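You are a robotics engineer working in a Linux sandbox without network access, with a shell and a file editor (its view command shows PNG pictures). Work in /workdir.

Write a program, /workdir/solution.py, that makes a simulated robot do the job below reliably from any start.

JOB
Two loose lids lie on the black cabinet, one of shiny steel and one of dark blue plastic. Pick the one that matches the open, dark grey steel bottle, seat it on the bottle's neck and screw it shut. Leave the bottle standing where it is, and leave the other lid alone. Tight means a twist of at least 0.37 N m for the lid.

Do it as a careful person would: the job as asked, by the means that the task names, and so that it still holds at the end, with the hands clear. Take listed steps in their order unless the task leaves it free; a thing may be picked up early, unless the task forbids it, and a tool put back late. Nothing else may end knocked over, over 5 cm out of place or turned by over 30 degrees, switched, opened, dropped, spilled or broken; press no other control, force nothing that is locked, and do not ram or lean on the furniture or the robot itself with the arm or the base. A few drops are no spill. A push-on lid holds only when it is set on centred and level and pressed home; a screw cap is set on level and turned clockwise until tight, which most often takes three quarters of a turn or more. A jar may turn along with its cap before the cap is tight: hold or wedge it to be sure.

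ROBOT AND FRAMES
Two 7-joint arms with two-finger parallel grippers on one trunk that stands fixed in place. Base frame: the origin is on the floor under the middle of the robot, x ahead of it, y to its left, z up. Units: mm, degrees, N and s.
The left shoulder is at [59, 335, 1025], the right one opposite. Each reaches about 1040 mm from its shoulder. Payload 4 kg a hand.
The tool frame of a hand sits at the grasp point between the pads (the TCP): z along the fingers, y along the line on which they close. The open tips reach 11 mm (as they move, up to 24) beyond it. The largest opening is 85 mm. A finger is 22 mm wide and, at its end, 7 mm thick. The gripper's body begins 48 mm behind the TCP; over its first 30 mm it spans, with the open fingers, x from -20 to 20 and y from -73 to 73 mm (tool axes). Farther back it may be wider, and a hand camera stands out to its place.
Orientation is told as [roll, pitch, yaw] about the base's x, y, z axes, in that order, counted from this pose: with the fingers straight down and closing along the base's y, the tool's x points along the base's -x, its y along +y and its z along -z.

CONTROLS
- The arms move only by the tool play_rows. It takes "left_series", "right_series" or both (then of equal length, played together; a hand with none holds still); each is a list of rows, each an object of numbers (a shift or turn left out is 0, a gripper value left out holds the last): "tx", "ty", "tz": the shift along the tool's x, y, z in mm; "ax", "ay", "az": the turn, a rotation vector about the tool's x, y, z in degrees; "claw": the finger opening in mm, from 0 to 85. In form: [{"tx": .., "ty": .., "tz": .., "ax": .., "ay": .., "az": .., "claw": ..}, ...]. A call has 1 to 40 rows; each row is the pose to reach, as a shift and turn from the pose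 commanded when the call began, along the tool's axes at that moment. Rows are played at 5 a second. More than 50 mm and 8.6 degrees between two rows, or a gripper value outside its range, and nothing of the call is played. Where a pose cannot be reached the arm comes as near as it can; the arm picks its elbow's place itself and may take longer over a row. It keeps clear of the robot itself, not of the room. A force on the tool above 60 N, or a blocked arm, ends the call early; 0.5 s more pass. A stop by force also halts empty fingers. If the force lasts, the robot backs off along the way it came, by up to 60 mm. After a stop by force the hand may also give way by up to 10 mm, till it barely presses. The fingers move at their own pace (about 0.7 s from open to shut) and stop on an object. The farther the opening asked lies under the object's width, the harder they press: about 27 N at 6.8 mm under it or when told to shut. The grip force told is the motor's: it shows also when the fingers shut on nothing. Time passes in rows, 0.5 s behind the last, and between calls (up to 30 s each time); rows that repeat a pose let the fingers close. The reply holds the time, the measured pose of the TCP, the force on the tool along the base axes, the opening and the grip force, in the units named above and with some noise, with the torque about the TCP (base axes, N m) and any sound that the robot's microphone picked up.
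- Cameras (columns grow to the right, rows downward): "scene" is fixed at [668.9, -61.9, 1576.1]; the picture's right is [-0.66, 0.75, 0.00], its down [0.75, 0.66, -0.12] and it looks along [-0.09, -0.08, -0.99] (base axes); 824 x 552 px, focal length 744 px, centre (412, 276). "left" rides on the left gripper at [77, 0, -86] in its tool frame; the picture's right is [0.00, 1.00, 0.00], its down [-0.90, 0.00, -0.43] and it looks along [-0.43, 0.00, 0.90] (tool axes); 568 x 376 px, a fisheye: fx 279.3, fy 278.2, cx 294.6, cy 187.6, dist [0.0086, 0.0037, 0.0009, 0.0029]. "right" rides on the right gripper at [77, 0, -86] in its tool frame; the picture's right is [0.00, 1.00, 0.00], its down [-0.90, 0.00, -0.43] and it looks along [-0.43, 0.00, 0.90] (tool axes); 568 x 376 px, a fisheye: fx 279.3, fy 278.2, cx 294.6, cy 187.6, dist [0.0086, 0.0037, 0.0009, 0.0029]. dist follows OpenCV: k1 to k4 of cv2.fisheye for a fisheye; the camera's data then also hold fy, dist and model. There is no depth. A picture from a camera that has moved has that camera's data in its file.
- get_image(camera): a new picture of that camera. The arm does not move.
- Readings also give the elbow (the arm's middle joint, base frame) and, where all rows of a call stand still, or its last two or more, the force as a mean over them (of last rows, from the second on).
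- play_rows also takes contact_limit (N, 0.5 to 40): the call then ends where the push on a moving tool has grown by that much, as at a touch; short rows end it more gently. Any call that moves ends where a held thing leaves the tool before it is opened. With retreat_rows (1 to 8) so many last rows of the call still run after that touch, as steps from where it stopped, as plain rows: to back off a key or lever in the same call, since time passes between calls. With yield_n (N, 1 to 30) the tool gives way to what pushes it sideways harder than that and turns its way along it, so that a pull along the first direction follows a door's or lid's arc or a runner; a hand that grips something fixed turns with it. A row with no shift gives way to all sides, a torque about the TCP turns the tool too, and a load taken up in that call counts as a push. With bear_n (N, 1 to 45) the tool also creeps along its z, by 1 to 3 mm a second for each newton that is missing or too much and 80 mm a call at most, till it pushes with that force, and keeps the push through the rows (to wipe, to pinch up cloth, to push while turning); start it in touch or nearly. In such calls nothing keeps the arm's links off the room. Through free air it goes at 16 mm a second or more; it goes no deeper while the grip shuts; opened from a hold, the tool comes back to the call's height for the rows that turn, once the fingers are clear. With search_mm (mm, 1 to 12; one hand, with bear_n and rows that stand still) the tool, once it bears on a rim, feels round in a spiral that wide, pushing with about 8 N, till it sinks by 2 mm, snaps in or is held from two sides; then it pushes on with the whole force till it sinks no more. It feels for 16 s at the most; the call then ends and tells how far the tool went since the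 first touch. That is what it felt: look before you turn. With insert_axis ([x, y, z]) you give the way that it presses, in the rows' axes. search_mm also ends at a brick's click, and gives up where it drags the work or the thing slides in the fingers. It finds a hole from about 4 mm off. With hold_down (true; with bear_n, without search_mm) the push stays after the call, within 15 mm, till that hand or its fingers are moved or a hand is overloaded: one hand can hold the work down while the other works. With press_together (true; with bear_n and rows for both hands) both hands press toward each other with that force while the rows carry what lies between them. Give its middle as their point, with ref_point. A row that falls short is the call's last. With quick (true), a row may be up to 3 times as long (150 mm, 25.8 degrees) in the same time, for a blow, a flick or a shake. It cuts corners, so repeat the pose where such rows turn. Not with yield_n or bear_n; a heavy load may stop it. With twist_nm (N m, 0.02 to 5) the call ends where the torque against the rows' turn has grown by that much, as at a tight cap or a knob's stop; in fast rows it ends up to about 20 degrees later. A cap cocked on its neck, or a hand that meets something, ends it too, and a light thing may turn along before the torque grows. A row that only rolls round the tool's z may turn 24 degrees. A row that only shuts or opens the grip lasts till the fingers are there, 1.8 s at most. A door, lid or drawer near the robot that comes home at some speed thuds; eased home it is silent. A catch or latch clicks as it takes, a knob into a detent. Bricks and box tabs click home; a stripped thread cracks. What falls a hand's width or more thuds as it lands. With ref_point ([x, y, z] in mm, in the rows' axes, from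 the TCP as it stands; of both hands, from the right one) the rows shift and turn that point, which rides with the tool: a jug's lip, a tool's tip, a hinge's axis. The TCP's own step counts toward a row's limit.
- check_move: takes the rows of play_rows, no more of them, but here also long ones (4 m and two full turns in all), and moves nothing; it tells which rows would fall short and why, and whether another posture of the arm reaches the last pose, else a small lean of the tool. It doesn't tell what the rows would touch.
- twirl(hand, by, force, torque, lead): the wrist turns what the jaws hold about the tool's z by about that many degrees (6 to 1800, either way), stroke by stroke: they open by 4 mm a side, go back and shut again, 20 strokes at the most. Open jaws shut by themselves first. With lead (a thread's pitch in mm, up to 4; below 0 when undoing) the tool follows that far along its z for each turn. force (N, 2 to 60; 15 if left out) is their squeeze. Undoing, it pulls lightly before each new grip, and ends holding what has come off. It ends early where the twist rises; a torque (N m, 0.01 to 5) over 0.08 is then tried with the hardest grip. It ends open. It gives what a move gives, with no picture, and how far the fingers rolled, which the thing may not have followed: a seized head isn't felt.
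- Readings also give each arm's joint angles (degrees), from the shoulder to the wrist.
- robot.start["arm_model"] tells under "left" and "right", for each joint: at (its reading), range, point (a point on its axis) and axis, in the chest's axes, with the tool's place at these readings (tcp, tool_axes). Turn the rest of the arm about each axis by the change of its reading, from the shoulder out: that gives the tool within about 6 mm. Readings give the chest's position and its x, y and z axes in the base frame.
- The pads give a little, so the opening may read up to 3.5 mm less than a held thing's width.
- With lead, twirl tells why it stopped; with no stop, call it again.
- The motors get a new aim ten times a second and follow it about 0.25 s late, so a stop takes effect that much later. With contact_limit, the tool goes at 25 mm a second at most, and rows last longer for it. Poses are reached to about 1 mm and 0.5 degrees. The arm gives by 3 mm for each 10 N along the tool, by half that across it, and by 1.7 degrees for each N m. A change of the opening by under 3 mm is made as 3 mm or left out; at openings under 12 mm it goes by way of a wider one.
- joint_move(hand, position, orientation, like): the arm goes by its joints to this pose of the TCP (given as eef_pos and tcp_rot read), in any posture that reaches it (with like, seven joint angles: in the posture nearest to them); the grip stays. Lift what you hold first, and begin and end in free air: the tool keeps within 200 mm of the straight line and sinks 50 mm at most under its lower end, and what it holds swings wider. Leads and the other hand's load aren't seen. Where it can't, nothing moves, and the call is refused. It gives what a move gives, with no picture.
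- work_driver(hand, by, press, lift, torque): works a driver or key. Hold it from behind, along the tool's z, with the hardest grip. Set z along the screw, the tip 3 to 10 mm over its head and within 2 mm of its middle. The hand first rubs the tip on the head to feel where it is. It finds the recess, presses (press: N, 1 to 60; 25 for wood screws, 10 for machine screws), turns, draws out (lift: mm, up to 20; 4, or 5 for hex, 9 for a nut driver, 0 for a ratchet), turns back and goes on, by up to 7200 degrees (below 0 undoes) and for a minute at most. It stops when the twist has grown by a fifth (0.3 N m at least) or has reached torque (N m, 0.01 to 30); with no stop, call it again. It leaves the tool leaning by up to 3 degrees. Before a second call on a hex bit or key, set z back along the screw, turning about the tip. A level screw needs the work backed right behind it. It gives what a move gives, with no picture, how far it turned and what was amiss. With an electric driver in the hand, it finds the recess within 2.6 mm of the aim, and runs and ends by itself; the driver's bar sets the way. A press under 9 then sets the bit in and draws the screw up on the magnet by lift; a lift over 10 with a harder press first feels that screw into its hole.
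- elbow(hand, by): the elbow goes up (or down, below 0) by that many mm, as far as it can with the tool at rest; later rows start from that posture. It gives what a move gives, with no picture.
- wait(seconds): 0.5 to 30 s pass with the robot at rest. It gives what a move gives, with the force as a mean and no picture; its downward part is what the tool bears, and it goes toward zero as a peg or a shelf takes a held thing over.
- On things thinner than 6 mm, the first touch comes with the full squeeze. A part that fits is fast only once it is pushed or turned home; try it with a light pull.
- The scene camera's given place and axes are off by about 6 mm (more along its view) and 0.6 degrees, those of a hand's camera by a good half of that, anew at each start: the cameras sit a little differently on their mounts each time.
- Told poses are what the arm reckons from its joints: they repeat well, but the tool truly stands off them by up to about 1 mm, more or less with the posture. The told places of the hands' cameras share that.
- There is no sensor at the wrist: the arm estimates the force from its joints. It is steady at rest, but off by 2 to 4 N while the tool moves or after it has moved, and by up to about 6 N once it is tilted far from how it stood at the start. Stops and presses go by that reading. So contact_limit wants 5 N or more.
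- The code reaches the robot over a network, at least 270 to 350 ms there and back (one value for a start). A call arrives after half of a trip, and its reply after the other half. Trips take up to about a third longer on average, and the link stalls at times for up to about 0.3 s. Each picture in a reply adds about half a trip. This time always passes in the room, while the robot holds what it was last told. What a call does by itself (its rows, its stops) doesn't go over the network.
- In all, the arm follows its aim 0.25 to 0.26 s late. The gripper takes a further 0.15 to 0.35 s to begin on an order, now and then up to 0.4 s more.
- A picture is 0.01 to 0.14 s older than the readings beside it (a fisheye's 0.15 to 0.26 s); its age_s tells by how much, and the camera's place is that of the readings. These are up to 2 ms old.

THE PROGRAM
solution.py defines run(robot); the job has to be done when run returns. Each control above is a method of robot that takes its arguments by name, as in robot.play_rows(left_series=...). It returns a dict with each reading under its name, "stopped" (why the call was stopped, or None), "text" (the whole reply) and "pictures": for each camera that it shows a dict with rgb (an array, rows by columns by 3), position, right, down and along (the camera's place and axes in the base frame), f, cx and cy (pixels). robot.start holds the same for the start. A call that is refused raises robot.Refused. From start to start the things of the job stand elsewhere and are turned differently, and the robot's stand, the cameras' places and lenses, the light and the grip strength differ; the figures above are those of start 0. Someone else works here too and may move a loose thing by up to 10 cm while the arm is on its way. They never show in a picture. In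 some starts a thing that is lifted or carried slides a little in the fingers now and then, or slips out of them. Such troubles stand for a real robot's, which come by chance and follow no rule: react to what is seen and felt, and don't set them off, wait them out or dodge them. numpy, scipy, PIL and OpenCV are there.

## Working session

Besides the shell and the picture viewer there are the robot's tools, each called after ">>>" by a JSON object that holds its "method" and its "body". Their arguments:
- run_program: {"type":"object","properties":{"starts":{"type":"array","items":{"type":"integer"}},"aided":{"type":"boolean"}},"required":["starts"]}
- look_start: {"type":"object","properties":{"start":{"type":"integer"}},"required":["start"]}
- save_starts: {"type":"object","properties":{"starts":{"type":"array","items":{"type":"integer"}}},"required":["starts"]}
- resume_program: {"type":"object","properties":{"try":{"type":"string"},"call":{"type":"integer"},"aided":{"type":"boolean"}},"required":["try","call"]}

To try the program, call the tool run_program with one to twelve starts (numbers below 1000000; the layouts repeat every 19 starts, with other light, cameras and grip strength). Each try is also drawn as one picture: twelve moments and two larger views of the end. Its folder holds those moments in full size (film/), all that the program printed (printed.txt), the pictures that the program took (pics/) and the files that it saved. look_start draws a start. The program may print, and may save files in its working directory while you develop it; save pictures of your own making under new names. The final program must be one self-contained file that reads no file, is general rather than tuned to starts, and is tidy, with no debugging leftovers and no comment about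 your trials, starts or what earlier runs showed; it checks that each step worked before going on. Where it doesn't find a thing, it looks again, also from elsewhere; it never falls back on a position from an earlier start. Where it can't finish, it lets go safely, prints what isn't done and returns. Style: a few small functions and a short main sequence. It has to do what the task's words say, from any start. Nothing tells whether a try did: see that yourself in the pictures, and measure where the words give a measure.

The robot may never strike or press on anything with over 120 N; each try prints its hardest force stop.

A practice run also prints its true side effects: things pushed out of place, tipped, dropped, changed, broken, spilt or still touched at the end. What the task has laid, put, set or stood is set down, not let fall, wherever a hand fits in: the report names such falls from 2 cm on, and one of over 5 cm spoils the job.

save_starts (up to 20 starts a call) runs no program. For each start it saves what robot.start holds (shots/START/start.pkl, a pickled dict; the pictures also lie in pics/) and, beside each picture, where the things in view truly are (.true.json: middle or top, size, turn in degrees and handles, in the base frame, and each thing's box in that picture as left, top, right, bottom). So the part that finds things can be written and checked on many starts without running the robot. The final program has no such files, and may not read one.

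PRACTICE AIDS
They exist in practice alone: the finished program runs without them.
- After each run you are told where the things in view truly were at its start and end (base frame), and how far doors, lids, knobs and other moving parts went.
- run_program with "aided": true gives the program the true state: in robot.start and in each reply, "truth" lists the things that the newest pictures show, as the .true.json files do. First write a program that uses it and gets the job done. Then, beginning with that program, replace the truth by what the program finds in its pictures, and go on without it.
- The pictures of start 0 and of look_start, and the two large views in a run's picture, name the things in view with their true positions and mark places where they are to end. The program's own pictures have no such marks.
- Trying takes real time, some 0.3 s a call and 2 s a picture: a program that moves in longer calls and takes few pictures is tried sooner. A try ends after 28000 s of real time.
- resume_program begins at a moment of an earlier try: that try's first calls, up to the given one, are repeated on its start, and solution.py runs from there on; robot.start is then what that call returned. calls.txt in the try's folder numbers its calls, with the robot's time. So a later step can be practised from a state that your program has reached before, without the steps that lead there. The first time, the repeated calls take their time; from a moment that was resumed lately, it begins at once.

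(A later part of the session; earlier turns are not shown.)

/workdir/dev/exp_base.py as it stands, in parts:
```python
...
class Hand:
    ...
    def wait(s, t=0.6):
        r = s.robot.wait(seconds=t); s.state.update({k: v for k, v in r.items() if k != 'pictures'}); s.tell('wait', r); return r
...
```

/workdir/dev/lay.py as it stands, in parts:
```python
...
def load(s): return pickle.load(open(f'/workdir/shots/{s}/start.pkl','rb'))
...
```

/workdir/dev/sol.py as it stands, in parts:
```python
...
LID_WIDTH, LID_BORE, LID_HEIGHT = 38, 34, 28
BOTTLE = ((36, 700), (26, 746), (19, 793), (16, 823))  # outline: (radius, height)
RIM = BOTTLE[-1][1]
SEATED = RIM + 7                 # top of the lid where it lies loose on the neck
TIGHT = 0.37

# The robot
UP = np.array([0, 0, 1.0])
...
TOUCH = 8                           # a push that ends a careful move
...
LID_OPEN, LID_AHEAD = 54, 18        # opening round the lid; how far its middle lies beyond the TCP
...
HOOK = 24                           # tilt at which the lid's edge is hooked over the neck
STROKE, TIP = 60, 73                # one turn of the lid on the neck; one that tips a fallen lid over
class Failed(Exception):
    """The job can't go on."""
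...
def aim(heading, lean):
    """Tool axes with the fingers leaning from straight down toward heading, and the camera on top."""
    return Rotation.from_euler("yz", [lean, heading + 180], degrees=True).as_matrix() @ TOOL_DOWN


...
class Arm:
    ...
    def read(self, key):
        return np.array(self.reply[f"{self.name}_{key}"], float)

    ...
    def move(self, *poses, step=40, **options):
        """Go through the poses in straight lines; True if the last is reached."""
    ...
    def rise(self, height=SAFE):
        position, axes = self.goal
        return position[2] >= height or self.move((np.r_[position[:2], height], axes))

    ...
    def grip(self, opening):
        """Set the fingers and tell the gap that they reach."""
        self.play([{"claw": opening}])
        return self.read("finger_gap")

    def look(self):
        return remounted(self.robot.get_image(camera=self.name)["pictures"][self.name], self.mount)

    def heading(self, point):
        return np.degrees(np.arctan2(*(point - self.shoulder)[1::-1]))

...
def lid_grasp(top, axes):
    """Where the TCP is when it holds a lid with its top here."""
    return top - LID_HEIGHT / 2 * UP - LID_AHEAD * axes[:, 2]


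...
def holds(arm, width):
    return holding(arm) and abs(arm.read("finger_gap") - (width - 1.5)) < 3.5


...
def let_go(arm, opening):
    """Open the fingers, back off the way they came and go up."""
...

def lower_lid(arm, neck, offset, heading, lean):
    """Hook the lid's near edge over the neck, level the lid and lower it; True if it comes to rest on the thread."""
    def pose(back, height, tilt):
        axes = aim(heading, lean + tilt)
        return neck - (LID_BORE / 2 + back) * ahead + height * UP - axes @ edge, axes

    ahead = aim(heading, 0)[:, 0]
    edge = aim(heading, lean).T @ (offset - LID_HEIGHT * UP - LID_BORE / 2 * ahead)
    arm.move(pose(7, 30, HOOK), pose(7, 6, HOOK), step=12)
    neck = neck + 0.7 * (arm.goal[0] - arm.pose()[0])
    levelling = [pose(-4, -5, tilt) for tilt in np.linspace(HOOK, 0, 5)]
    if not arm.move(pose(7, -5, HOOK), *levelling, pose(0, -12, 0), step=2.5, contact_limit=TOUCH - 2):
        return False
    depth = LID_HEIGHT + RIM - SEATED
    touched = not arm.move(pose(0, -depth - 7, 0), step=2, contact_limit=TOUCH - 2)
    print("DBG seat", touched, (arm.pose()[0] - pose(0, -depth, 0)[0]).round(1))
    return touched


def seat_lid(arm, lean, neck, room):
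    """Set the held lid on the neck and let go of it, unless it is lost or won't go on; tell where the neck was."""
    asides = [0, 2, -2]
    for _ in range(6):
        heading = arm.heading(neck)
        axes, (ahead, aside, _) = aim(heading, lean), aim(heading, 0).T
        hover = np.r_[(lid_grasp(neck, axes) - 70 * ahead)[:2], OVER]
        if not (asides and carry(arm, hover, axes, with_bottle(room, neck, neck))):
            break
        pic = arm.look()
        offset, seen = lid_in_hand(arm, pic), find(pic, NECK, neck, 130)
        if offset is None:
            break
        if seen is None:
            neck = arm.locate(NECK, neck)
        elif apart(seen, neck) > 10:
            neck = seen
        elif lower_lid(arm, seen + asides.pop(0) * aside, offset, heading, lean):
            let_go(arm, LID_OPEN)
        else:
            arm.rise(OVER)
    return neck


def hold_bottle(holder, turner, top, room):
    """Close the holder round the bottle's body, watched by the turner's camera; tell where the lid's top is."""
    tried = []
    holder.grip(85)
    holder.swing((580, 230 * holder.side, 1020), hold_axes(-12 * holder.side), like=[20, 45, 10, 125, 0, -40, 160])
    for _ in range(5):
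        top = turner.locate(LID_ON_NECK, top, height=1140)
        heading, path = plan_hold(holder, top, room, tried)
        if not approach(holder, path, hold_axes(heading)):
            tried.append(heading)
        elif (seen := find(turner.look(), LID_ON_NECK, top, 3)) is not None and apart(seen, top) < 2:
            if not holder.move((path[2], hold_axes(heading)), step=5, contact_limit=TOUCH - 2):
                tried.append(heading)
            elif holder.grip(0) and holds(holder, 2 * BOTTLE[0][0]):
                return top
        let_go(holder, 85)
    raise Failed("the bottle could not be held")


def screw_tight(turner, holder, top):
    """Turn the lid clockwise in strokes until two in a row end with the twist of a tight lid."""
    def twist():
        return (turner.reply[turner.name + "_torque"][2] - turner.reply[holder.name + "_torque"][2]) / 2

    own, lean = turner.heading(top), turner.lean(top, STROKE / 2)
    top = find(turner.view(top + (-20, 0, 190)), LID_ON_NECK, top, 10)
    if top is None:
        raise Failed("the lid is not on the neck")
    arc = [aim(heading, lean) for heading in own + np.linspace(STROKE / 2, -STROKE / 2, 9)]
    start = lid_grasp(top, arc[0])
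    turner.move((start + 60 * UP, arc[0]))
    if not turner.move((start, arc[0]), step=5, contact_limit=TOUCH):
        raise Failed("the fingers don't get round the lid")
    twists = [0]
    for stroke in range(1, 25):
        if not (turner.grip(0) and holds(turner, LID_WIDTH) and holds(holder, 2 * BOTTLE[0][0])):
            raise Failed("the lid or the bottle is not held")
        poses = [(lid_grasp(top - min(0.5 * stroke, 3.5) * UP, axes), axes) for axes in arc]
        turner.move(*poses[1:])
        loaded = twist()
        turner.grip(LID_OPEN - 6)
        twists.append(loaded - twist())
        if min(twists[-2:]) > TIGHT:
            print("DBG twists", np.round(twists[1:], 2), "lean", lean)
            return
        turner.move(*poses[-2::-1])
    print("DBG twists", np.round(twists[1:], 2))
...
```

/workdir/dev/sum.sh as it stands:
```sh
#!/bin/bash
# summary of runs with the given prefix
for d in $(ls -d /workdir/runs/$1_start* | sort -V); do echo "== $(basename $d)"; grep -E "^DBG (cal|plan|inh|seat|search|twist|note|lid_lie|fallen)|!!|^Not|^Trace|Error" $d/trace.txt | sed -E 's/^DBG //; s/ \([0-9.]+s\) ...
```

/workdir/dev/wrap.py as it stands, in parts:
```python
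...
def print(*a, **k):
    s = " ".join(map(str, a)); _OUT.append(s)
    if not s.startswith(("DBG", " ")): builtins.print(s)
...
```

```bash
cd /workdir && python - <<'E'
s=open('dev/sol.py').read()
def block(start,end,new):
    global s
    a=s.index(start); b=s.index(end,a); s=s[:a]+new+s[b:]
block("def lower_lid(","def seat_lid(",'''def lower_lid(arm, neck, offset, heading, lean):
    """Hook the lid's near edge over the neck, level the lid and lower it; True if it comes to rest on the thread."""
    def pose(back, depth, tilt):
        axes = aim(heading, lean + tilt)
        return neck - (LID_BORE / 2 + back) * ahead - depth * UP - axes @ edge, axes

    def sunk():
        return pose(0, 0, 0)[0][2] - arm.pose()[0][2]

    ahead, thread = aim(heading, 0)[:, 0], RIM + LID_HEIGHT - SEATED
    edge = aim(heading, lean).T @ (offset - LID_HEIGHT * UP - LID_BORE / 2 * ahead)
    arm.move(pose(7, -30, HOOK), pose(7, -6, HOOK), step=12)
    neck = neck + 0.7 * (arm.goal[0] - arm.pose()[0])
    levelling = [pose(-4, 5, tilt) for tilt in np.linspace(HOOK, 0, 5)]
    arm.move(pose(7, 5, HOOK), *levelling, pose(0, 12, 0), step=2.5, contact_limit=TOUCH - 2)
    if sunk() > 8:
        arm.move(pose(0, thread + 12, 0), step=2, contact_limit=TOUCH - 2)
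    print("DBG seat", sunk().round(1))
    return 8 < sunk() < thread + 9


''')
open('dev/sol.py','w').write(s)
E
cat > dev/exp_twist.py <<'E'

def _run(robot):
    turner, holder = Arm(robot, "right"), Arm(robot, "left")
    def twist():
        return np.array([turner.reply["right_torque"][2], -turner.reply["left_torque"][2]])
    top = np.array([672.5, -110.5, 830]); own = turner.heading(top); lean = 20
    top = turner.goal[0] + 14 * UP + 18 * turner.goal[1][:, 2]
    arc = [aim(heading, lean) for heading in own + np.linspace(STROKE / 2, -STROKE / 2, 9)]
    turner.look()
    for stroke, opts in enumerate(OPTS):
        turner.grip(0); before = twist()
        poses = [(lid_grasp(top - 0.5 * stroke * UP, axes), axes) for axes in arc]
        turner.move(*poses[1:], **opts)
        loaded, stop, yaw = twist(), turner.reply['stopped'], turner.read('tcp_rot')[2]
        turner.grip(LID_OPEN - 6)
        print(opts, 'before', before, 'loaded', loaded, 'free', twist(), 'yaw', yaw, (stop or '')[:170])
        turner.look()
        turner.move(poses[0])
OPTS = [dict(twist_nm=0.55)] * 3 + [{}] * 2
E
cat dev/sol.py dev/wrap.py dev/exp_twist.py > solution.py
```

```text
(no output)
```

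>>> {"method": "resume_program", "body": {"try": "026_start17", "call": 82, "aided": true}}

```text
start 17: the program ran to its end; ended at 206 s after 26 calls; force stops 0; side effects: flask is still touched; picture: runs/027_start17/film.png
truly, at the start (base frame, mm): steel bottle middle [674.0, -109.0, 701.0], turned -127.0 degrees; leather camera bag flap middle [562.0, 258.0, 784.0], turned to 41.8 degrees (shut 0.0, open 120.0); filament printer power switch middle [484.0, -413.0, 741.0], turned to -0.0 degrees (shut 0.0, open 36.0); lid middle [757.0, 205.0, 741.0], turned -45.0 degrees; leather camera bag middle [562.0, 258.0, 655.0], turned -43.0 degrees; filament printer home button middle [463.0, -448.0, 737.0], slid to -0.0 (shut 0.0, open 2.0); print head middle [680.0, -537.0, 990.0], slid to 0.0 (shut 0.0, open 240.0); printer second feed tube middle [600.0, -580.0, 1096.0]; filament printer load button middle [441.0, -470.0, 737.0], slid to -0.0 (shut 0.0, open 2.0); camera bag strap middle [489.0, 189.0, 604.0]; printer feed tube middle [611.0, -583.0, 1125.0]; filament printer unload button middle [419.0, -492.0, 737.0], slid to -0.0 (shut 0.0, open 2.0); printer print head cable middle [633.0, -594.0, 1130.0]; spray bottle trigger middle [834.0, -261.0, 800.0], turned to -0.0 degrees (shut 0.0, open 20.0); filament printer file button middle [397.0, -514.0, 737.0], slid to -0.0 (shut 0.0, open 2.0); rubbing alcohol bottle middle [757.0, 205.0, 663.0], turned -45.0 degrees
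truly, at the end (base frame, mm): steel bottle middle [671.0, -110.0, 702.0], turned -125.0 degrees; lid middle [671.0, -111.0, 813.0], turned 47.0 degrees; lid middle [758.0, -150.0, 586.0], turned -45.0 degrees; spray bottle middle [806.0, -248.0, 712.0], turned 155.0 degrees; spray bottle trigger middle [834.0, -261.0, 800.0], turned to -0.0 degrees (shut 0.0, open 20.0); grease tub middle [863.0, -42.0, 605.0], turned -45.0 degrees; wall hook middle [930.0, -112.0, 587.0], turned -45.0 degrees; small glass jar middle [885.0, 91.0, 634.0], turned -45.0 degrees; small glass jar middle [930.0, 46.0, 634.0], turned -45.0 degrees; lid middle [757.0, 205.0, 741.0], turned -45.0 degrees; rubbing alcohol bottle middle [757.0, 205.0, 663.0], turned -45.0 degrees; small glass jar middle [972.0, 4.0, 634.0], turned -45.0 degrees; filament spool middle [954.0, -303.0, 790.0], turned -172.0 degrees; lint roller middle [1011.0, -63.0, 683.0], turned -45.0 degrees; filament printer power switch middle [484.0, -413.0, 741.0], turned to -0.0 degrees (shut 0.0, open 36.0); camera bag strap middle [489.0, 189.0, 604.0]
truly, parts that move: leather camera bag flap turns from 0 (shut) to 120 (open) degrees: 41.8 at the start, 41.8 to 41.8 on the way, 41.8 at the end; filament printer power switch turns from 0 (shut) to 36 (open) degrees: -0 at the start, -0 to -0 on the way, -0 at the end; filament printer home button slides from 0 (shut) to 2 (open) mm: -0 at the start, -0 to -0 on the way, -0 at the end; print head slides from 0 (shut) to 240 (open) mm: 0 at the start, 0 to 0 on the way, 0 at the end; filament printer load button slides from 0 (shut) to 2 (open) mm: -0 at the start, -0 to -0 on the way, -0 at the end; filament printer unload button slides from 0 (shut) to 2 (open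) mm: -0 at the start, -0 to -0 on the way, -0 at the end; spray bottle trigger turns from 0 (shut) to 20 (open) degrees: -0 at the start, -0 to -0 on the way, -0 at the end; filament printer file button slides from 0 (shut) to 2 (open) mm: -0 at the start, -0 to -0 on the way, -0 at the end
{'twist_nm': 0.55} before [-0.02 -0.1 ] loaded [-0.44 -0.51] free [-0.05 -0.1 ] yaw -157.8 stopped in row 5 (right hand): the torque grew by the amount asked; the commanded pose is now the measured one
{'twist_nm': 0.55} before [-0.12 -0.15] loaded [-0.55 -0.4 ] free [-0.12 -0.1 ] yaw -136.4 stopped in row 3 (right hand): the torque grew by the amount asked; the commanded pose is now the measured one
{'twist_nm': 0.55} before [-0.05 -0.06] loaded [-0.15 -0.48] free [ 0.03 -0.31] yaw -135.2 stopped in row 3 (right hand): the torque grew by the amount asked; the commanded pose is now the measured one
{} before [-0.02 -0.3 ] loaded [0.68 0.36] free [-0.05 -0.21] yaw 171.8 
{} before [-0.05 -0.23] loaded [0.73 0.24] free [-0.04 -0.4 ] yaw 171.7
```

```bash
cd /workdir && grep -E "pic[0-9]" runs/027_start17/trace.txt | cut -c1-200;  grep -E "pic[0-9]" runs/026_start17/trace.txt | tail -7 | cut -c1-200
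```

```text
    1 _run/look pic0 ste[672, -111, 702]y-127t0 lid[672, -111, 813]y76t0
    5 _run/look pic1 ste[672, -111, 702]y-127t0 lid[672, -111, 813]y48t0
   10 _run/look pic2 ste[672, -111, 702]y-126t0 lid[672, -112, 813]y46t0
   15 _run/look pic3 ste[671, -110, 702]y-125t0 lid[671, -111, 813]y47t0
   20 _run/look pic4 ste[671, -110, 702]y-125t1 lid[672, -111, 813]y47t1
   25 _run/look pic5 ste[671, -110, 702]y-125t1 lid[671, -111, 813]y47t1
   39 bring_lid/pick_lid/look pic16 ste[674, -109, 701]y-127t0 lid[602, -22, 594]y-45t0
   44 bring_lid/seat_lid/look pic17 ste[674, -109, 701]y-127t0 lid[608, -134, 881]y-45t2
   53 bring_lid/view/look pic18 ste[672, -110, 702]y-127t0 lid[672, -110, 816]y-45t0
   57 hold_bottle/locate/view/look pic19 ste[672, -110, 702]y-127t0 lid[672, -110, 816]y-45t0
   60 hold_bottle/look pic20 ste[672, -110, 702]y-127t0 lid[672, -110, 816]y-45t0
   64 screw_tight/view/look pic21 ste[672, -111, 702]y-127t0 lid[672, -111, 816]y-45t0
   96 look pic22 ste[674, -112, 702]y-147t0 lid[674, -112, 813]y25t0
```

```bash
cd /workdir && cat > dev/exp_rel.py <<'E'

def _run(robot):
    turner, holder = Arm(robot, "right"), Arm(robot, "left")
    turner.look()
    let_go(turner, LID_OPEN); turner.rise(1030); turner.look()
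    holder.grip(85); turner.look(); turner.look()
    holder.move((holder.goal[0] - 80 * holder.goal[1][:, 2], holder.goal[1]), step=15); turner.look()
    for _ in range(3):
        robot.wait(seconds=3); turner.look()
E
cat dev/sol.py dev/wrap.py dev/exp_rel.py > solution.py
```

```text
(no output)
```

>>> {"method": "resume_program", "body": {"try": "026_start17", "call": 89, "aided": true}}

```text
start 17: the program ran to its end; ended at 206 s after 16 calls; force stops 0; side effects: none; picture: runs/028_start17/film.png
truly, at the start (base frame, mm): steel bottle middle [674.0, -109.0, 701.0], turned -127.0 degrees; leather camera bag flap middle [562.0, 258.0, 784.0], turned to 41.8 degrees (shut 0.0, open 120.0); filament printer power switch middle [484.0, -413.0, 741.0], turned to -0.0 degrees (shut 0.0, open 36.0); lid middle [757.0, 205.0, 741.0], turned -45.0 degrees; leather camera bag middle [562.0, 258.0, 655.0], turned -43.0 degrees; filament printer home button middle [463.0, -448.0, 737.0], slid to -0.0 (shut 0.0, open 2.0); print head middle [680.0, -537.0, 990.0], slid to 0.0 (shut 0.0, open 240.0); printer second feed tube middle [600.0, -580.0, 1096.0]; filament printer load button middle [441.0, -470.0, 737.0], slid to -0.0 (shut 0.0, open 2.0); camera bag strap middle [489.0, 189.0, 604.0]; printer feed tube middle [611.0, -583.0, 1125.0]; filament printer unload button middle [419.0, -492.0, 737.0], slid to -0.0 (shut 0.0, open 2.0); printer print head cable middle [633.0, -594.0, 1130.0]; spray bottle trigger middle [834.0, -261.0, 800.0], turned to -0.0 degrees (shut 0.0, open 20.0); filament printer file button middle [397.0, -514.0, 737.0], slid to -0.0 (shut 0.0, open 2.0); rubbing alcohol bottle middle [757.0, 205.0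, 663.0], turned -45.0 degrees
truly, at the end (base frame, mm): steel bottle middle [673.0, -112.0, 702.0], turned -147.0 degrees; lid middle [673.0, -112.0, 812.0], turned 25.0 degrees; lid middle [758.0, -150.0, 586.0], turned -45.0 degrees; spray bottle middle [806.0, -248.0, 712.0], turned 155.0 degrees; grease tub middle [863.0, -42.0, 605.0], turned -45.0 degrees; lid middle [757.0, 205.0, 741.0], turned -45.0 degrees; camera bag strap middle [489.0, 189.0, 604.0]; rubbing alcohol bottle middle [757.0, 205.0, 663.0], turned -45.0 degrees; leather camera bag flap middle [562.0, 258.0, 784.0], turned to 41.8 degrees (shut 0.0, open 120.0); small glass jar middle [885.0, 91.0, 634.0], turned -45.0 degrees; leather camera bag middle [562.0, 258.0, 655.0], turned -43.0 degrees; wall hook middle [930.0, -112.0, 587.0], turned -45.0 degrees; small glass jar middle [930.0, 46.0, 634.0], turned -45.0 degrees; filament printer power switch middle [484.0, -413.0, 741.0], turned to -0.0 degrees (shut 0.0, open 36.0); small glass jar middle [972.0, 4.0, 634.0], turned -45.0 degrees; lint roller middle [1011.0, -63.0, 683.0], turned -45.0 degrees
truly, parts that move: leather camera bag flap turns from 0 (shut) to 120 (open) degrees: 41.8 at the start, 41.8 to 41.8 on the way, 41.8 at the end; filament printer power switch turns from 0 (shut) to 36 (open) degrees: -0 at the start, -0 to -0 on the way, -0 at the end; filament printer home button slides from 0 (shut) to 2 (open) mm: -0 at the start, -0 to -0 on the way, -0 at the end; print head slides from 0 (shut) to 240 (open) mm: 0 at the start, 0 to 0 on the way, 0 at the end; filament printer load button slides from 0 (shut) to 2 (open) mm: -0 at the start, -0 to -0 on the way, -0 at the end; filament printer unload button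 slides from 0 (shut) to 2 (open) mm: -0 at the start, -0 to -0 on the way, -0 at the end; spray bottle trigger turns from 0 (shut) to 20 (open) degrees: -0 at the start, -0 to -0 on the way, -0 at the end; filament printer file button slides from 0 (shut) to 2 (open) mm: -0 at the start, -0 to -0 on the way, -0 at the end
```

```bash
cd /workdir && grep -E "pic[0-9]" runs/028_start17/trace.txt | cut -c1-200; grep -E "hold_bottle" runs/026_start17/trace.txt | cut -c1-200
```

```text
    1 _run/look pic0 ste[673, -112, 702]y-147t0 lid[673, -112, 813]y25t0
    5 _run/look pic1 ste[673, -112, 702]y-147t0 lid[673, -112, 813]y25t0
    7 _run/look pic2 ste[673, -112, 702]y-147t0 lid[674, -112, 813]y25t0
    8 _run/look pic3 ste[673, -112, 702]y-147t0 lid[673, -112, 812]y25t0
   10 _run/look pic4 ste[673, -112, 702]y-147t0 lid[673, -112, 812]y25t0
   12 _run/look pic5 ste[673, -112, 702]y-147t0 lid[673, -112, 812]y25t0
   14 _run/look pic6 ste[673, -112, 702]y-147t0 lid[673, -112, 812]y25t0
   16 _run/look pic7 ste[673, -112, 702]y-147t0 lid[673, -112, 812]y25t0
   54 101s hold_bottle/grip l p[400.1, 340.0, 1059.6] r[0.0, -0.2, -0.3] F[-0.2, -0.4, -1.8] g85.0/0.1 q[-50, 10, -56, 98, 8, 77, 173]
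   55 108s hold_bottle/swing l p[579.8, 230.2, 1019.5] r[0.3, -62.0, -12.1] F[-0.6, -1.7, -0.3] g85.0/0.0 q[44, 15, 41, 137, 21, -33, 157]
   56 109s hold_bottle/locate/view/move r p[580.5, -125.9, 1033.4] r[-0.1, 20.0, -158.3] F[-0.2, -0.2, 0.2] g53.4/0.1 q[13, 22, -12, 86, 6, 53, -4]
   57 hold_bottle/locate/view/look pic19 ste[672, -110, 702]y-127t0 lid[672, -110, 816]y-45t0
   58 112s hold_bottle/approach/move l p[617.2, -64.6, 929.6] r[0.2, -61.7, -41.3] F[-1.0, -2.4, -1.6] g85.0/0.1 q[48, 40, 24, 114, 28, -40, 149]
   59 121s hold_bottle/approach/move l p[617.9, -63.8, 743.7] r[0.2, -61.8, -41.3] F[-0.1, -1.0, -1.6] g85.0/0.0 q[48, 67, 24, 110, 14, -61, 155]
   60 hold_bottle/look pic20 ste[672, -110, 702]y-127t0 lid[672, -110, 816]y-45t0
   61 125s hold_bottle/move l p[670.7, -109.8, 705.7] r[0.2, -61.7, -41.3] F[-0.5, -1.6, -2.2] g85.0/0.0 q[47, 74, 23, 94, 14, -51, 152]
   62 128s hold_bottle/grip l p[670.7, -110.0, 706.1] r[0.2, -61.7, -41.3] F[-0.3, -0.8, -1.9] g71.4/32.8 q[47, 74, 23, 94, 14, -51, 152]
```

```bash
cd /workdir && python - <<'E'
s=open('dev/sol.py').read()
def sub(a,b,n=1):
    global s
    assert s.count(a)==n,(s.count(a),a); s=s.replace(a,b)
sub('''    """Turn the lid clockwise in strokes until two in a row end with the twist of a tight lid."""''','''    """Run the lid down in long, light strokes, then tighten it in short, hard ones till two in a row show it tight."""''')
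sub('''    for stroke in range(1, 25):
        if not (turner.grip(0) and holds(turner, LID_WIDTH) and holds(holder, 2 * BOTTLE[0][0])):
            raise Failed("the lid or the bottle is not held")
        poses = [(lid_grasp(top - min(0.5 * stroke, 3.5) * UP, axes), axes) for axes in arc]
''','''    for stroke in range(1, 31):
        snug = twists[-1] > SNUG
        turner.grip(0 if snug or stroke > 7 else LID_WIDTH - 3)
        if not (holds(turner, LID_WIDTH) and holds(holder, BOTTLE_WIDTH)):
            raise Failed("the lid or the bottle is not held")
        poses = [(lid_grasp(top - min(0.5 * stroke, 3.5) * UP, axes), axes) for axes in arc[:3 if snug else None]]
''')
sub("holds(holder, 2 * BOTTLE[0][0])","holds(holder, BOTTLE_WIDTH)")
sub("RIM = BOTTLE[-1][1]\n","BOTTLE_WIDTH, RIM = 2 * BOTTLE[0][0], BOTTLE[-1][1]\n")
sub("TIGHT = 0.37\n","SNUG, TIGHT = 0.2, 0.37          # twist of a lid that has begun to seat, and of a tight one\n")
sub("    turner.rise(1030)\n","    turner.move((turner.goal[0] + (-100, 60 * turner.side, 70), turner.goal[1]))\n")
open('dev/sol.py','w').write(s)
E
cat dev/sol.py dev/wrap.py > solution.py; python -c "import solution"
```

```text
(no output)
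```

>>> {"method": "run_program", "body": {"starts": [6,1,15,17], "aided": true}}

```text
start 6: the program ran to its end; ended at 197 s after 96 calls; force stops 0; side effects: none; picture: runs/029_start6/film.png
truly, at the start (base frame, mm): steel bottle middle [814.0, 89.0, 701.0], turned 95.0 degrees; leather camera bag flap middle [598.0, 294.0, 784.0], turned to 41.8 degrees (shut 0.0, open 120.0); leather camera bag middle [598.0, 294.0, 655.0], turned -43.0 degrees; filament printer power switch middle [520.0, -378.0, 741.0], turned to -0.0 degrees (shut 0.0, open 36.0); camera bag strap middle [525.0, 224.0, 604.0]; lid middle [792.0, 241.0, 741.0], turned -45.0 degrees; earbud middle [538.0, 649.0, 779.0], turned -73.0 degrees
truly, at the end (base frame, mm): steel bottle middle [813.0, 91.0, 701.0], turned 95.0 degrees; lid middle [813.0, 91.0, 812.0], turned 54.0 degrees; lid middle [792.0, 241.0, 741.0], turned -45.0 degrees; leather camera bag flap middle [598.0, 294.0, 784.0], turned to 41.8 degrees (shut 0.0, open 120.0); air conditioner louver middle [945.0, 351.0, 1055.0], slid to 0.0 (shut 0.0, open 30.0); spray bottle trigger middle [869.0, -225.0, 800.0], turned to -0.0 degrees (shut 0.0, open 20.0); rubbing alcohol bottle middle [792.0, 241.0, 663.0], turned -45.0 degrees; small glass jar middle [921.0, 126.0, 634.0], turned -45.0 degrees; grease tub middle [898.0, -7.0, 605.0], turned -45.0 degrees; glass of soil middle [1090.0, 140.0, 818.0], turned -45.0 degrees; air conditioner warmer button middle [1074.0, 236.0, 921.0], slid to -0.0 (shut 0.0, open 2.0); spray bottle middle [842.0, -213.0, 712.0], turned 155.0 degrees; air conditioner cooler button middle [1074.0, 236.0, 887.0], slid to -0.0 (shut 0.0, open 2.0); small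 glass jar middle [965.0, 82.0, 634.0], turned -45.0 degrees; air conditioner mode button middle [1074.0, 236.0, 853.0], slid to -0.0 (shut 0.0, open 2.0); lid middle [797.0, -118.0, 586.0], turned -45.0 degrees
truly, parts that move: leather camera bag flap turns from 0 (shut) to 120 (open) degrees: 41.8 at the start, 41.8 to 41.8 on the way, 41.8 at the end; filament printer power switch turns from 0 (shut) to 36 (open) degrees: -0 at the start, -0 to -0 on the way, -0 at the end; filament printer load button slides from 0 (shut) to 2 (open) mm: -0 at the start, -0 to -0 on the way, -0 at the end; filament printer home button slides from 0 (shut) to 2 (open) mm: -0 at the start, -0 to -0 on the way, -0 at the end; filament printer unload button slides from 0 (shut) to 2 (open) mm: -0 at the start, -0 to -0 on the way, -0 at the end; filament printer file button slides from 0 (shut) to 2 (open) mm: -0 at the start, -0 to -0 on the way, -0 at the end; filament printer print button slides from 0 (shut) to 2 (open) mm: -0 at the start, -0 to -0 on the way, -0 at the end; print head slides from 0 (shut) to 240 (open) mm: 0 at the start, 0 to 0 on the way, 0 at the end
Done: the lid is screwed tight.

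start 1: the program ran to its end; ended at 420 s after 200 calls; force stops 0; side effects: ink tub/cap was pushed out of place; picture: runs/029_start1/film.png
truly, at the start (base frame, mm): steel bottle middle [760.0, -177.0, 701.0], turned -141.0 degrees; filament printer power switch middle [520.0, -449.0, 741.0], turned to -0.0 degrees (shut 0.0, open 36.0); filament printer home button middle [498.0, -483.0, 737.0], slid to -0.0 (shut 0.0, open 2.0); print head middle [716.0, -573.0, 990.0], slid to 0.0 (shut 0.0, open 240.0); printer second feed tube middle [636.0, -615.0, 1096.0]; filament printer load button middle [476.0, -505.0, 737.0], slid to -0.0 (shut 0.0, open 2.0); filament printer unload button middle [454.0, -527.0, 737.0], slid to -0.0 (shut 0.0, open 2.0); leather camera bag flap middle [598.0, 223.0, 784.0], turned to 41.8 degrees (shut 0.0, open 120.0); filament printer file button middle [432.0, -549.0, 737.0], slid to -0.0 (shut 0.0, open 2.0); build plate middle [548.0, -618.0, 784.0], turned -135.0 degrees; heated bed middle [555.0, -625.0, 777.0], slid to 0.0 (shut 0.0, open 170.0); filament printer print button middle [410.0, -571.0, 737.0], slid to -0.0 (shut 0.0, open 2.0); filament printer stop button middle [388.0, -593.0, 737.0], slid to -0.0 (shut 0.0, open 2.0); printer gantry middle [627.0, -735.0, 993.0], slid to 0.1 (shut 0.0, open 139.0); spray bottle trigger middle [869.0, -296.0, 800.0], turned to -0.0 degrees (shut 0.0, open 20.0); filament printer middle [594.0, -685.0, 1007.0], turned -135.0 degrees
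truly, at the end (base frame, mm): steel bottle middle [756.0, -177.0, 701.0], turned -147.0 degrees; lid middle [756.0, -177.0, 812.0], turned -34.0 degrees; spray bottle middle [842.0, -283.0, 712.0], turned 155.0 degrees; print head middle [716.0, -573.0, 990.0], slid to 0.0 (shut 0.0, open 240.0); filament printer power switch middle [520.0, -449.0, 741.0], turned to -0.0 degrees (shut 0.0, open 36.0); lid middle [792.0, 170.0, 741.0], turned -45.0 degrees; lid middle [836.0, -153.0, 586.0], turned 101.0 degrees; filament spool middle [989.0, -338.0, 790.0], turned -172.0 degrees; printer second feed tube middle [636.0, -615.0, 1096.0]; grease tub middle [898.0, -77.0, 605.0], turned -45.0 degrees; filament printer home button middle [498.0, -483.0, 737.0], slid to -0.0 (shut 0.0, open 2.0); leather camera bag flap middle [598.0, 223.0, 784.0], turned to 41.8 degrees (shut 0.0, open 120.0); filament printer load button middle [476.0, -505.0, 737.0], slid to -0.0 (shut 0.0, open 2.0); small glass jar middle [921.0, 56.0, 634.0], turned -45.0 degrees; rubbing alcohol bottle middle [792.0, 170.0, 663.0], turned -45.0 degrees; small glass jar middle [965.0, 11.0, 634.0], turned -45.0 degrees
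truly, parts that move: filament printer power switch turns from 0 (shut) to 36 (open) degrees: -0 at the start, -0 to -0 on the way, -0 at the end; filament printer home button slides from 0 (shut) to 2 (open) mm: -0 at the start, -0 to -0 on the way, -0 at the end; print head slides from 0 (shut) to 240 (open) mm: 0 at the start, 0 to 0 on the way, 0 at the end; filament printer load button slides from 0 (shut) to 2 (open) mm: -0 at the start, -0 to -0 on the way, -0 at the end; filament printer unload button slides from 0 (shut) to 2 (open) mm: -0 at the start, -0 to -0 on the way, -0 at the end; leather camera bag flap turns from 0 (shut) to 120 (open) degrees: 41.8 at the start, 41.8 to 41.8 on the way, 41.8 at the end; filament printer file button slides from 0 (shut) to 2 (open) mm: -0 at the start, -0 to -0 on the way, -0 at the end; heated bed slides from 0 (shut) to 170 (open) mm: 0 at the start, 0 to 0 on the way, 0 at the end
Done: the lid is screwed tight.

start 15: the program ran to its end; ended at 201 s after 100 calls; force stops 0; side effects: none; picture: runs/029_start15/film.png
truly, at the start (base frame, mm): steel bottle middle [792.0, -169.0, 701.0], turned -59.0 degrees; leather camera bag flap middle [633.0, 258.0, 784.0], turned to 41.8 degrees (shut 0.0, open 120.0); filament printer power switch middle [555.0, -413.0, 741.0], turned to -0.0 degrees (shut 0.0, open 36.0); printer second feed tube middle [671.0, -580.0, 1096.0]; filament printer home button middle [533.0, -448.0, 737.0], slid to -0.0 (shut 0.0, open 2.0); filament printer load button middle [511.0, -470.0, 737.0], slid to -0.0 (shut 0.0, open 2.0); print head middle [751.0, -537.0, 990.0], slid to 0.0 (shut 0.0, open 240.0); filament printer unload button middle [490.0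, -492.0, 737.0], slid to -0.0 (shut 0.0, open 2.0); filament printer file button middle [468.0, -514.0, 737.0], slid to -0.0 (shut 0.0, open 2.0); filament printer print button middle [446.0, -536.0, 737.0], slid to -0.0 (shut 0.0, open 2.0); leather camera bag middle [633.0, 258.0, 655.0], turned -43.0 degrees; build plate middle [583.0, -583.0, 784.0], turned -135.0 degrees; camera bag strap middle [560.0, 189.0, 604.0]; lid middle [827.0, 205.0, 741.0], turned -45.0 degrees; heated bed middle [591.0, -590.0, 777.0], slid to 0.0 (shut 0.0, open 170.0); filament printer stop button middle [424.0, -558.0, 737.0], slid to -0.0 (shut 0.0, open 2.0)
truly, at the end (base frame, mm): steel bottle middle [791.0, -168.0, 701.0], turned -58.0 degrees; lid middle [791.0, -168.0, 813.0], turned 31.0 degrees; spray bottle middle [877.0, -248.0, 712.0], turned 155.0 degrees; print head middle [751.0, -537.0, 990.0], slid to 0.0 (shut 0.0, open 240.0); filament printer power switch middle [555.0, -413.0, 741.0], turned to -0.0 degrees (shut 0.0, open 36.0); lid middle [840.0, -79.0, 586.0], turned -45.0 degrees; filament spool middle [1024.0, -303.0, 790.0], turned -172.0 degrees; filament printer home button middle [533.0, -448.0, 737.0], slid to -0.0 (shut 0.0, open 2.0); lid middle [827.0, 205.0, 741.0], turned -45.0 degrees; grease tub middle [933.0, -42.0, 605.0], turned -45.0 degrees; filament printer load button middle [511.0, -470.0, 737.0], slid to -0.0 (shut 0.0, open 2.0); filament printer unload button middle [490.0, -492.0, 737.0], slid to -0.0 (shut 0.0, open 2.0); leather camera bag flap middle [633.0, 258.0, 784.0], turned to 41.8 degrees (shut 0.0, open 120.0); build plate middle [583.0, -583.0, 784.0], turned -135.0 degrees; wall hook middle [1001.0, -112.0, 587.0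], turned -45.0 degrees; small glass jar middle [956.0, 91.0, 634.0], turned -45.0 degrees
truly, parts that move: leather camera bag flap turns from 0 (shut) to 120 (open) degrees: 41.8 at the start, 41.8 to 41.8 on the way, 41.8 at the end; filament printer power switch turns from 0 (shut) to 36 (open) degrees: -0 at the start, -0 to -0 on the way, -0 at the end; filament printer home button slides from 0 (shut) to 2 (open) mm: -0 at the start, -0 to -0 on the way, -0 at the end; filament printer load button slides from 0 (shut) to 2 (open) mm: -0 at the start, -0 to -0 on the way, -0 at the end; print head slides from 0 (shut) to 240 (open) mm: 0 at the start, 0 to 0 on the way, 0 at the end; filament printer unload button slides from 0 (shut) to 2 (open) mm: -0 at the start, -0 to -0 on the way, -0 at the end; filament printer file button slides from 0 (shut) to 2 (open) mm: -0 at the start, -0 to -0 on the way, -0 at the end; filament printer print button slides from 0 (shut) to 2 (open) mm: -0 at the start, -0 to -0 on the way, -0 at the end
Done: the lid is screwed tight.

start 17: the program ran to its end; ended at 212 s after 104 calls; force stops 0; side effects: none; picture: runs/029_start17/film.png
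truly, at the start (base frame, mm): steel bottle middle [674.0, -109.0, 701.0], turned -127.0 degrees; leather camera bag flap middle [562.0, 258.0, 784.0], turned to 41.8 degrees (shut 0.0, open 120.0); filament printer power switch middle [484.0, -413.0, 741.0], turned to -0.0 degrees (shut 0.0, open 36.0); lid middle [757.0, 205.0, 741.0], turned -45.0 degrees; leather camera bag middle [562.0, 258.0, 655.0], turned -43.0 degrees; filament printer home button middle [463.0, -448.0, 737.0], slid to -0.0 (shut 0.0, open 2.0); print head middle [680.0, -537.0, 990.0], slid to 0.0 (shut 0.0, open 240.0); printer second feed tube middle [600.0, -580.0, 1096.0]; filament printer load button middle [441.0, -470.0, 737.0], slid to -0.0 (shut 0.0, open 2.0); camera bag strap middle [489.0, 189.0, 604.0]; printer feed tube middle [611.0, -583.0, 1125.0]; filament printer unload button middle [419.0, -492.0, 737.0], slid to -0.0 (shut 0.0, open 2.0); printer print head cable middle [633.0, -594.0, 1130.0]; spray bottle trigger middle [834.0, -261.0, 800.0], turned to -0.0 degrees (shut 0.0, open 20.0); filament printer file button middle [397.0, -514.0, 737.0], slid to -0.0 (shut 0.0, open 2.0); rubbing alcohol bottle middle [757.0, 205.0, 663.0], turned -45.0 degrees
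truly, at the end (base frame, mm): steel bottle middle [673.0, -109.0, 701.0], turned -130.0 degrees; lid middle [673.0, -109.0, 812.0], turned 42.0 degrees; lid middle [757.0, 205.0, 741.0], turned -45.0 degrees; spray bottle middle [806.0, -248.0, 712.0], turned 155.0 degrees; leather camera bag flap middle [562.0, 258.0, 784.0], turned to 41.8 degrees (shut 0.0, open 120.0); filament printer power switch middle [484.0, -413.0, 741.0], turned to -0.0 degrees (shut 0.0, open 36.0); lid middle [758.0, -150.0, 586.0], turned -45.0 degrees; print head middle [680.0, -537.0, 990.0], slid to 0.0 (shut 0.0, open 240.0); filament printer home button middle [463.0, -448.0, 737.0], slid to -0.0 (shut 0.0, open 2.0); grease tub middle [863.0, -42.0, 605.0], turned -45.0 degrees; rubbing alcohol bottle middle [757.0, 205.0, 663.0], turned -45.0 degrees; filament printer load button middle [441.0, -470.0, 737.0], slid to -0.0 (shut 0.0, open 2.0); printer second feed tube middle [600.0, -580.0, 1096.0]; leather camera bag middle [562.0, 258.0, 655.0], turned -43.0 degrees; camera bag strap middle [489.0, 189.0, 604.0]; small glass jar middle [885.0, 91.0, 634.0], turned -45.0 degrees
truly, parts that move: leather camera bag flap turns from 0 (shut) to 120 (open) degrees: 41.8 at the start, 41.8 to 41.8 on the way, 41.8 at the end; filament printer power switch turns from 0 (shut) to 36 (open) degrees: -0 at the start, -0 to -0 on the way, -0 at the end; filament printer home button slides from 0 (shut) to 2 (open) mm: -0 at the start, -0 to -0 on the way, -0 at the end; print head slides from 0 (shut) to 240 (open) mm: 0 at the start, 0 to 0 on the way, 0 at the end; filament printer load button slides from 0 (shut) to 2 (open) mm: -0 at the start, -0 to -0 on the way, -0 at the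 end; filament printer unload button slides from 0 (shut) to 2 (open) mm: -0 at the start, -0 to -0 on the way, -0 at the end; spray bottle trigger turns from 0 (shut) to 20 (open) degrees: -0 at the start, -0 to -0 on the way, -0 at the end; filament printer file button slides from 0 (shut) to 2 (open) mm: -0 at the start, -0 to -0 on the way, -0 at the end
Done: the lid is screwed tight.
```

```bash
cd /workdir; bash dev/sum.sh 029 130 | grep -v "lower_lid/move.*force on"
```

```text
== 029_start1
calibrate [10, 8] [-0.23 -1.37 -2.41 -0.02 -0.48 0.02]
plan_pick lid[649.8 14.4 608. ] axis None neck[ 761. -177.3 823. ] heading 31 lean 30
lid_lie [649.9 13.7 608. ] up True axis None
 43 80s bring_lid/seat_lid/carry/move r p[663.4, -96.1, 769.5] !! ['heard: thud', 'stopped in row 8 (right hand): the held thing l
plan_pick lid[792.5 -76.7 608. ] axis None neck[ 760.5 -177.2 823. ] heading -31 lean 40
lid_lie [792.2 -78. 608. ] up False axis None
plan_tip 36 spots, [701. -40. 608.] heading 25 first 0
 66 130s bring_lid/set_upright/set_down/carry/rise/move r p[781.7, -71.9, 895.6] !! ['heard: thud']
 68 135s bring_lid/set_upright/set_down/carry/move r p[690.8, -43.9, 791.0] !! ['heard: thud', 'stopped in row 5 (right hand): the
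plan_pick lid[715.6 -9.8 608. ] axis None neck[ 760.6 -177.1 823. ] heading 26 lean 30
lid_lie [716.6 -14.8 608. ] up False axis 56
plan_pick lid[715.8 -14.9 608. ] axis 56 neck[ 760.8 -176.7 823. ] heading 56 lean 30
lid_lie [715.8 -14.9 608. ] up False axis 56
plan_tip 36 spots, [701. -40. 608.] heading 25 first 0
lid_lie [701.1 -38.9 608. ] up False axis 26
 107 225s bring_lid/set_upright/move r p[694.6, -42.4, 605.7] !! ["stopped in row 7 (right hand): the force on the tool changed by
lid_lie [699.9 -43. 608. ] up False axis None
 115 242s bring_lid/set_upright/move r p[694.2, -42.9, 607.0] !! ["stopped in row 7 (right hand): the force on the tool changed by
lid_lie [699.1 -40.9 608. ] up False axis 26
 123 258s bring_lid/set_upright/move r p[695.0, -43.1, 606.5] !! ["stopped in row 7 (right hand): the force on the tool changed by
lid_lie [698.1 -48. 608. ] up True axis None
plan_pick lid[698.2 -46.6 608. ] axis None neck[ 760.6 -177.2 823. ] heading 24 lean 30
lid_lie [697.6 -48. 608. ] up True axis None
inhand [0.8 0.1 0.8] 18.72 0.69
seat 20.6
plan_hold top[ 757.4 -177.4 830. ] heading -41
twists [ 0.01 0.02 0.06 -0.01 0.23 0.54 0.45] lean 20
== 029_start6
calibrate [11, 8] [ 2.38 -0.04 -8.1 -0.33 0.47 -0.11]
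plan_pick lid[642.2 11.6 608. ] axis None neck[814.7 90.3 823. ] heading -29 lean 31
lid_lie [642.3 11.2 608. ] up True axis None
inhand [0.9 0.5 1.3] 18.8 0.9
seat 20.6
plan_hold top[814.9 92. 830. ] heading 34
twists [-0.01 0.06 -0.05 -0.05 0.48 1.08] lean 23
== 029_start15
calibrate [10, 9] [-0.83 -0.27 1.14 0.04 -0.33 0.1 ]
plan_pick lid[683.9 49. 608. ] axis None neck[ 791.1 -169.3 823. ] heading 32 lean 30
lid_lie [683.2 48. 608. ] up True axis None
inhand [ 0.5 0.1 -0.4] 18.53 0.67
seat 21.7
plan_hold top[ 790.5 -167.1 830. ] heading -39
twists [ 0.07 0. -0. -0.03 0.35 0.64 0.55] lean 20
== 029_start17
calibrate [11, 8] [ 1.2 -2.67 -2.28 0.17 0.14 -0.35]
plan_pick lid[601. -22.3 608. ] axis None neck[ 672.6 -109.6 823. ] heading 20 lean 30
lid_lie [600.6 -23.4 608. ] up True axis None
inhand [ 0.7 -0.4 -1.6] 18.35 0.78
seat 23.2
plan_hold top[ 672.5 -109.7 830. ] heading -41
twists [0. 0.04 0.02 0.01 0.18 0.25 0.62 0.68] lean 20
```

```bash
cd /workdir; grep -vE "survey|glance|locate" runs/029_start1/trace.txt | sed -E 's/bring_lid\///; s/ q\[[^]]*\]//; s/ste\[[^]]*\]y[-0-9]*t0//' | cut -c1-170 | sed -n 12,42p; python - <<'E'
import pickle,cv2,numpy as np
L,S=pickle.load(open('/workdir/runs/029_start1/log.pkl','rb'))
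idx=[i for i,l in enumerate(L) if l[0].startswith('bring_lid')]
print([(i,L[i][0].split('/',1)[1]) for i in idx[:14]])
sel=[17,20,21,22]
cv2.imwrite('/workdir/dev/z.png',np.vstack([np.hstack([L[i][3]['rgb'][...,::-1] for i in sel[:2]]),np.hstack([L[i][3]['rgb'][...,::-1] for i in sel[2:]])]))
E
```

```text
   42 77s pick_lid/move r p[642.0, 9.0, 639.3] r[0.0, 29.9, -149.4] F[-0.3, -1.8, -0.8] g37.3/17.1
   43 80s seat_lid/carry/move r p[663.4, -96.1, 769.5] r[-0.3, 30.0, -158.6] F[-1.5, -0.5, 0.6] g35.6/0.1 !! ['heard: thud', 'stopped in row 8 (right hand): the held thin
   44 81s let_go/grip r p[663.7, -96.0, 769.8] r[-0.2, 30.1, -158.5] F[-1.2, -0.6, 0.2] g54.3/0.0
   45 83s let_go/rise/move r p[663.0, -97.0, 930.6] r[-0.2, 30.0, -158.5] F[-0.8, -0.3, -1.1] g54.3/0.1
   46 85s ready/swing r p[479.9, -120.2, 1000.5] r[0.0, 25.2, -165.2] F[1.3, 0.5, 0.0] g54.3/0.1
   47 87s view/move r p[679.1, -187.0, 945.1] r[-0.1, 19.8, -166.6] F[0.5, 0.7, -0.9] g54.3/0.1
   48 view/look pic17  lid[792, -78, 594]y-20t180
DBG plan_pick lid[792.5 -76.7 608. ] axis None neck[ 760.5 -177.2  823. ] heading -31 lean 40 (0.3s)
   59 102s pick_lid/grip r p[642.3, -7.4, 953.5] r[0.0, 19.8, -150.6] F[-0.7, -1.5, -0.5] g54.3/0.0
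   60 105s pick_lid/approach/move r p[749.1, -50.6, 931.0] r[-0.1, 40.0, 149.1] F[-0.1, 0.6, -1.0] g54.3/0.1
   61 117s pick_lid/approach/move r p[749.1, -51.7, 653.8] r[0.1, 40.1, 149.4] F[-0.9, 0.9, -0.7] g54.3/0.0
   62 pick_lid/look pic23  lid[792, -78, 594]y-20t180
DBG lid_lie [792.2 -78.  608. ] up False axis None (0.1s)
   63 122s pick_lid/move r p[781.9, -71.5, 608.2] r[0.1, 40.1, 149.3] F[-1.6, 0.6, -1.1] g54.3/0.1
   64 123s pick_lid/take/grip r p[781.9, -71.5, 608.2] r[0.1, 40.1, 149.3] F[-1.7, 0.6, -0.9] g37.5/16.4
   65 125s pick_lid/move r p[781.8, -72.3, 637.9] r[0.1, 40.1, 149.4] F[-1.2, 0.0, -1.0] g37.5/17.1
DBG plan_tip 36 spots, [701. -40. 608.] heading 25 first 0 (3.1s)
   66 130s set_upright/set_down/carry/rise/move r p[781.7, -71.9, 895.6] r[0.1, 40.0, 149.3] F[-0.4, 0.0, -0.6] g37.5/16.8 !! ['heard: thud']
   67 133s set_upright/set_down/carry/move r p[690.6, -44.5, 895.5] r[-0.1, 39.9, -155.3] F[0.2, 0.1, 0.2] g37.3/21.3
   68 135s set_upright/set_down/carry/move r p[690.8, -43.9, 791.0] r[-0.2, 39.9, -155.3] F[0.3, -1.0, -0.8] g34.3/0.0 !! ['heard: thud', 'stopped in row 5 (right hand): 
   69 136s let_go/grip r p[690.7, -44.0, 790.8] r[-0.2, 39.9, -155.3] F[0.1, -0.9, -0.5] g54.3/0.1
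   70 139s let_go/rise/move r p[691.1, -43.9, 928.2] r[-0.2, 39.8, -155.3] F[-0.2, 0.5, -0.7] g54.3/0.0
   71 141s ready/swing r p[480.0, -120.2, 999.1] r[0.1, 25.0, -165.2] F[0.6, 0.0, -0.2] g54.3/0.0
   72 143s view/move r p[678.7, -186.9, 945.1] r[-0.3, 19.7, -166.5] F[1.0, -0.9, -0.1] g54.3/0.1
   73 view/look pic24  lid[716, -13, 599]y-31t90
DBG plan_pick lid[715.6  -9.8 608. ] axis None neck[ 760.6 -177.1  823. ] heading 26 lean 30 (0.4s)
   80 153s pick_lid/grip r p[576.1, 25.1, 952.9] r[-0.2, 19.9, -145.3] F[-0.5, 1.0, -1.1] g54.3/0.0
   81 155s pick_lid/approach/move r p[680.3, -26.7, 930.2] r[0.1, 30.0, -153.6] F[-0.1, -0.4, -1.1] g54.3/0.3
   82 167s pick_lid/approach/move r p[680.2, -27.1, 661.3] r[0.0, 30.0, -153.6] F[0.5, 0.3, -0.2] g54.3/0.0
   83 pick_lid/look pic28  lid[716, -13, 599]y-31t90
DBG lid_lie [716.6 -14.8 608. ] up False axis 56 (0.1s)
[(14, 'pick_lid/locate/view/look'), (15, 'pick_lid/locate/view/look'), (16, 'pick_lid/look'), (17, 'view/look'), (18, 'pick_lid/locate/view/look'), (19, 'pick_lid/locate/view/look'), (20, 'pick_lid/locate/view/look'), (21, 'pick_lid/locate/view/look'), (22, 'pick_lid/locate/view/look'), (23, 'pick_lid/look'), (24, 'view/look'), (25, 'pick_lid/locate/view/look'), (26, 'pick_lid/locate/view/look'), (27, 'pick_lid/locate/view/look')]
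```

View /workdir/dev/z.png

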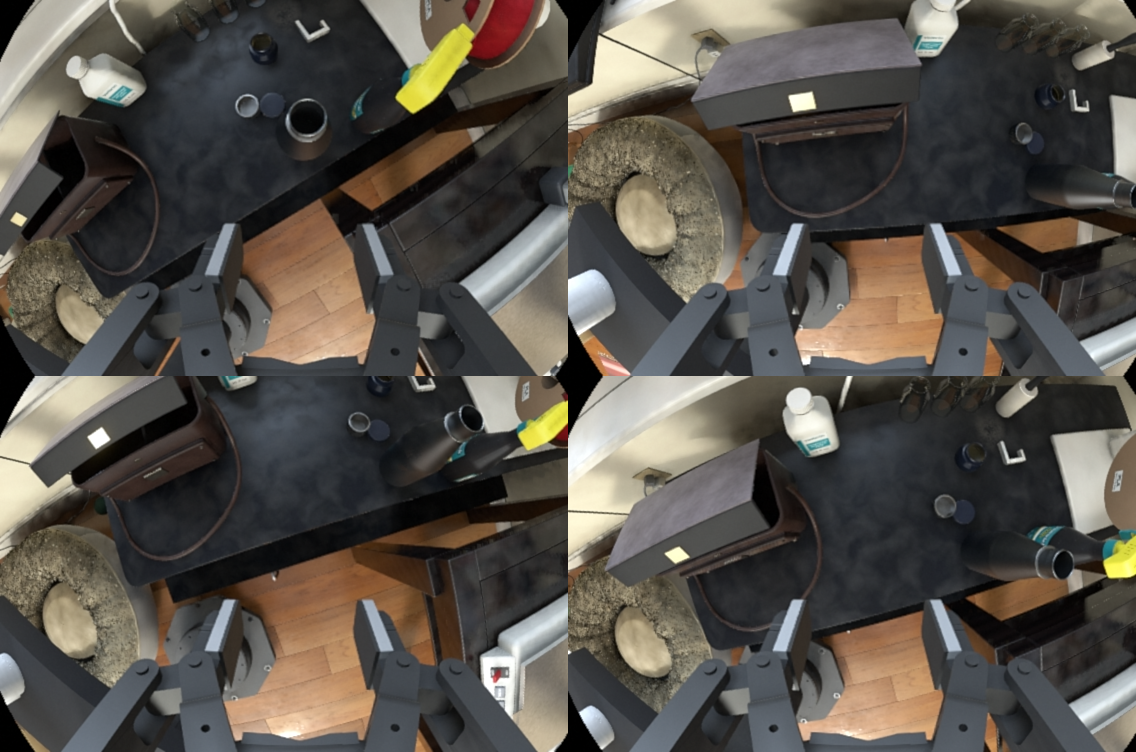

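```bash
cd /workdir && python - <<'E'
import pickle,cv2,numpy as np
L,S=pickle.load(open('/workdir/runs/029_start1/log.pkl','rb'))
cv2.imwrite('/workdir/dev/z.png',np.hstack([L[i][3]['rgb'][...,::-1] for i in (23,24)]))
E
```

```text
(no output)
```

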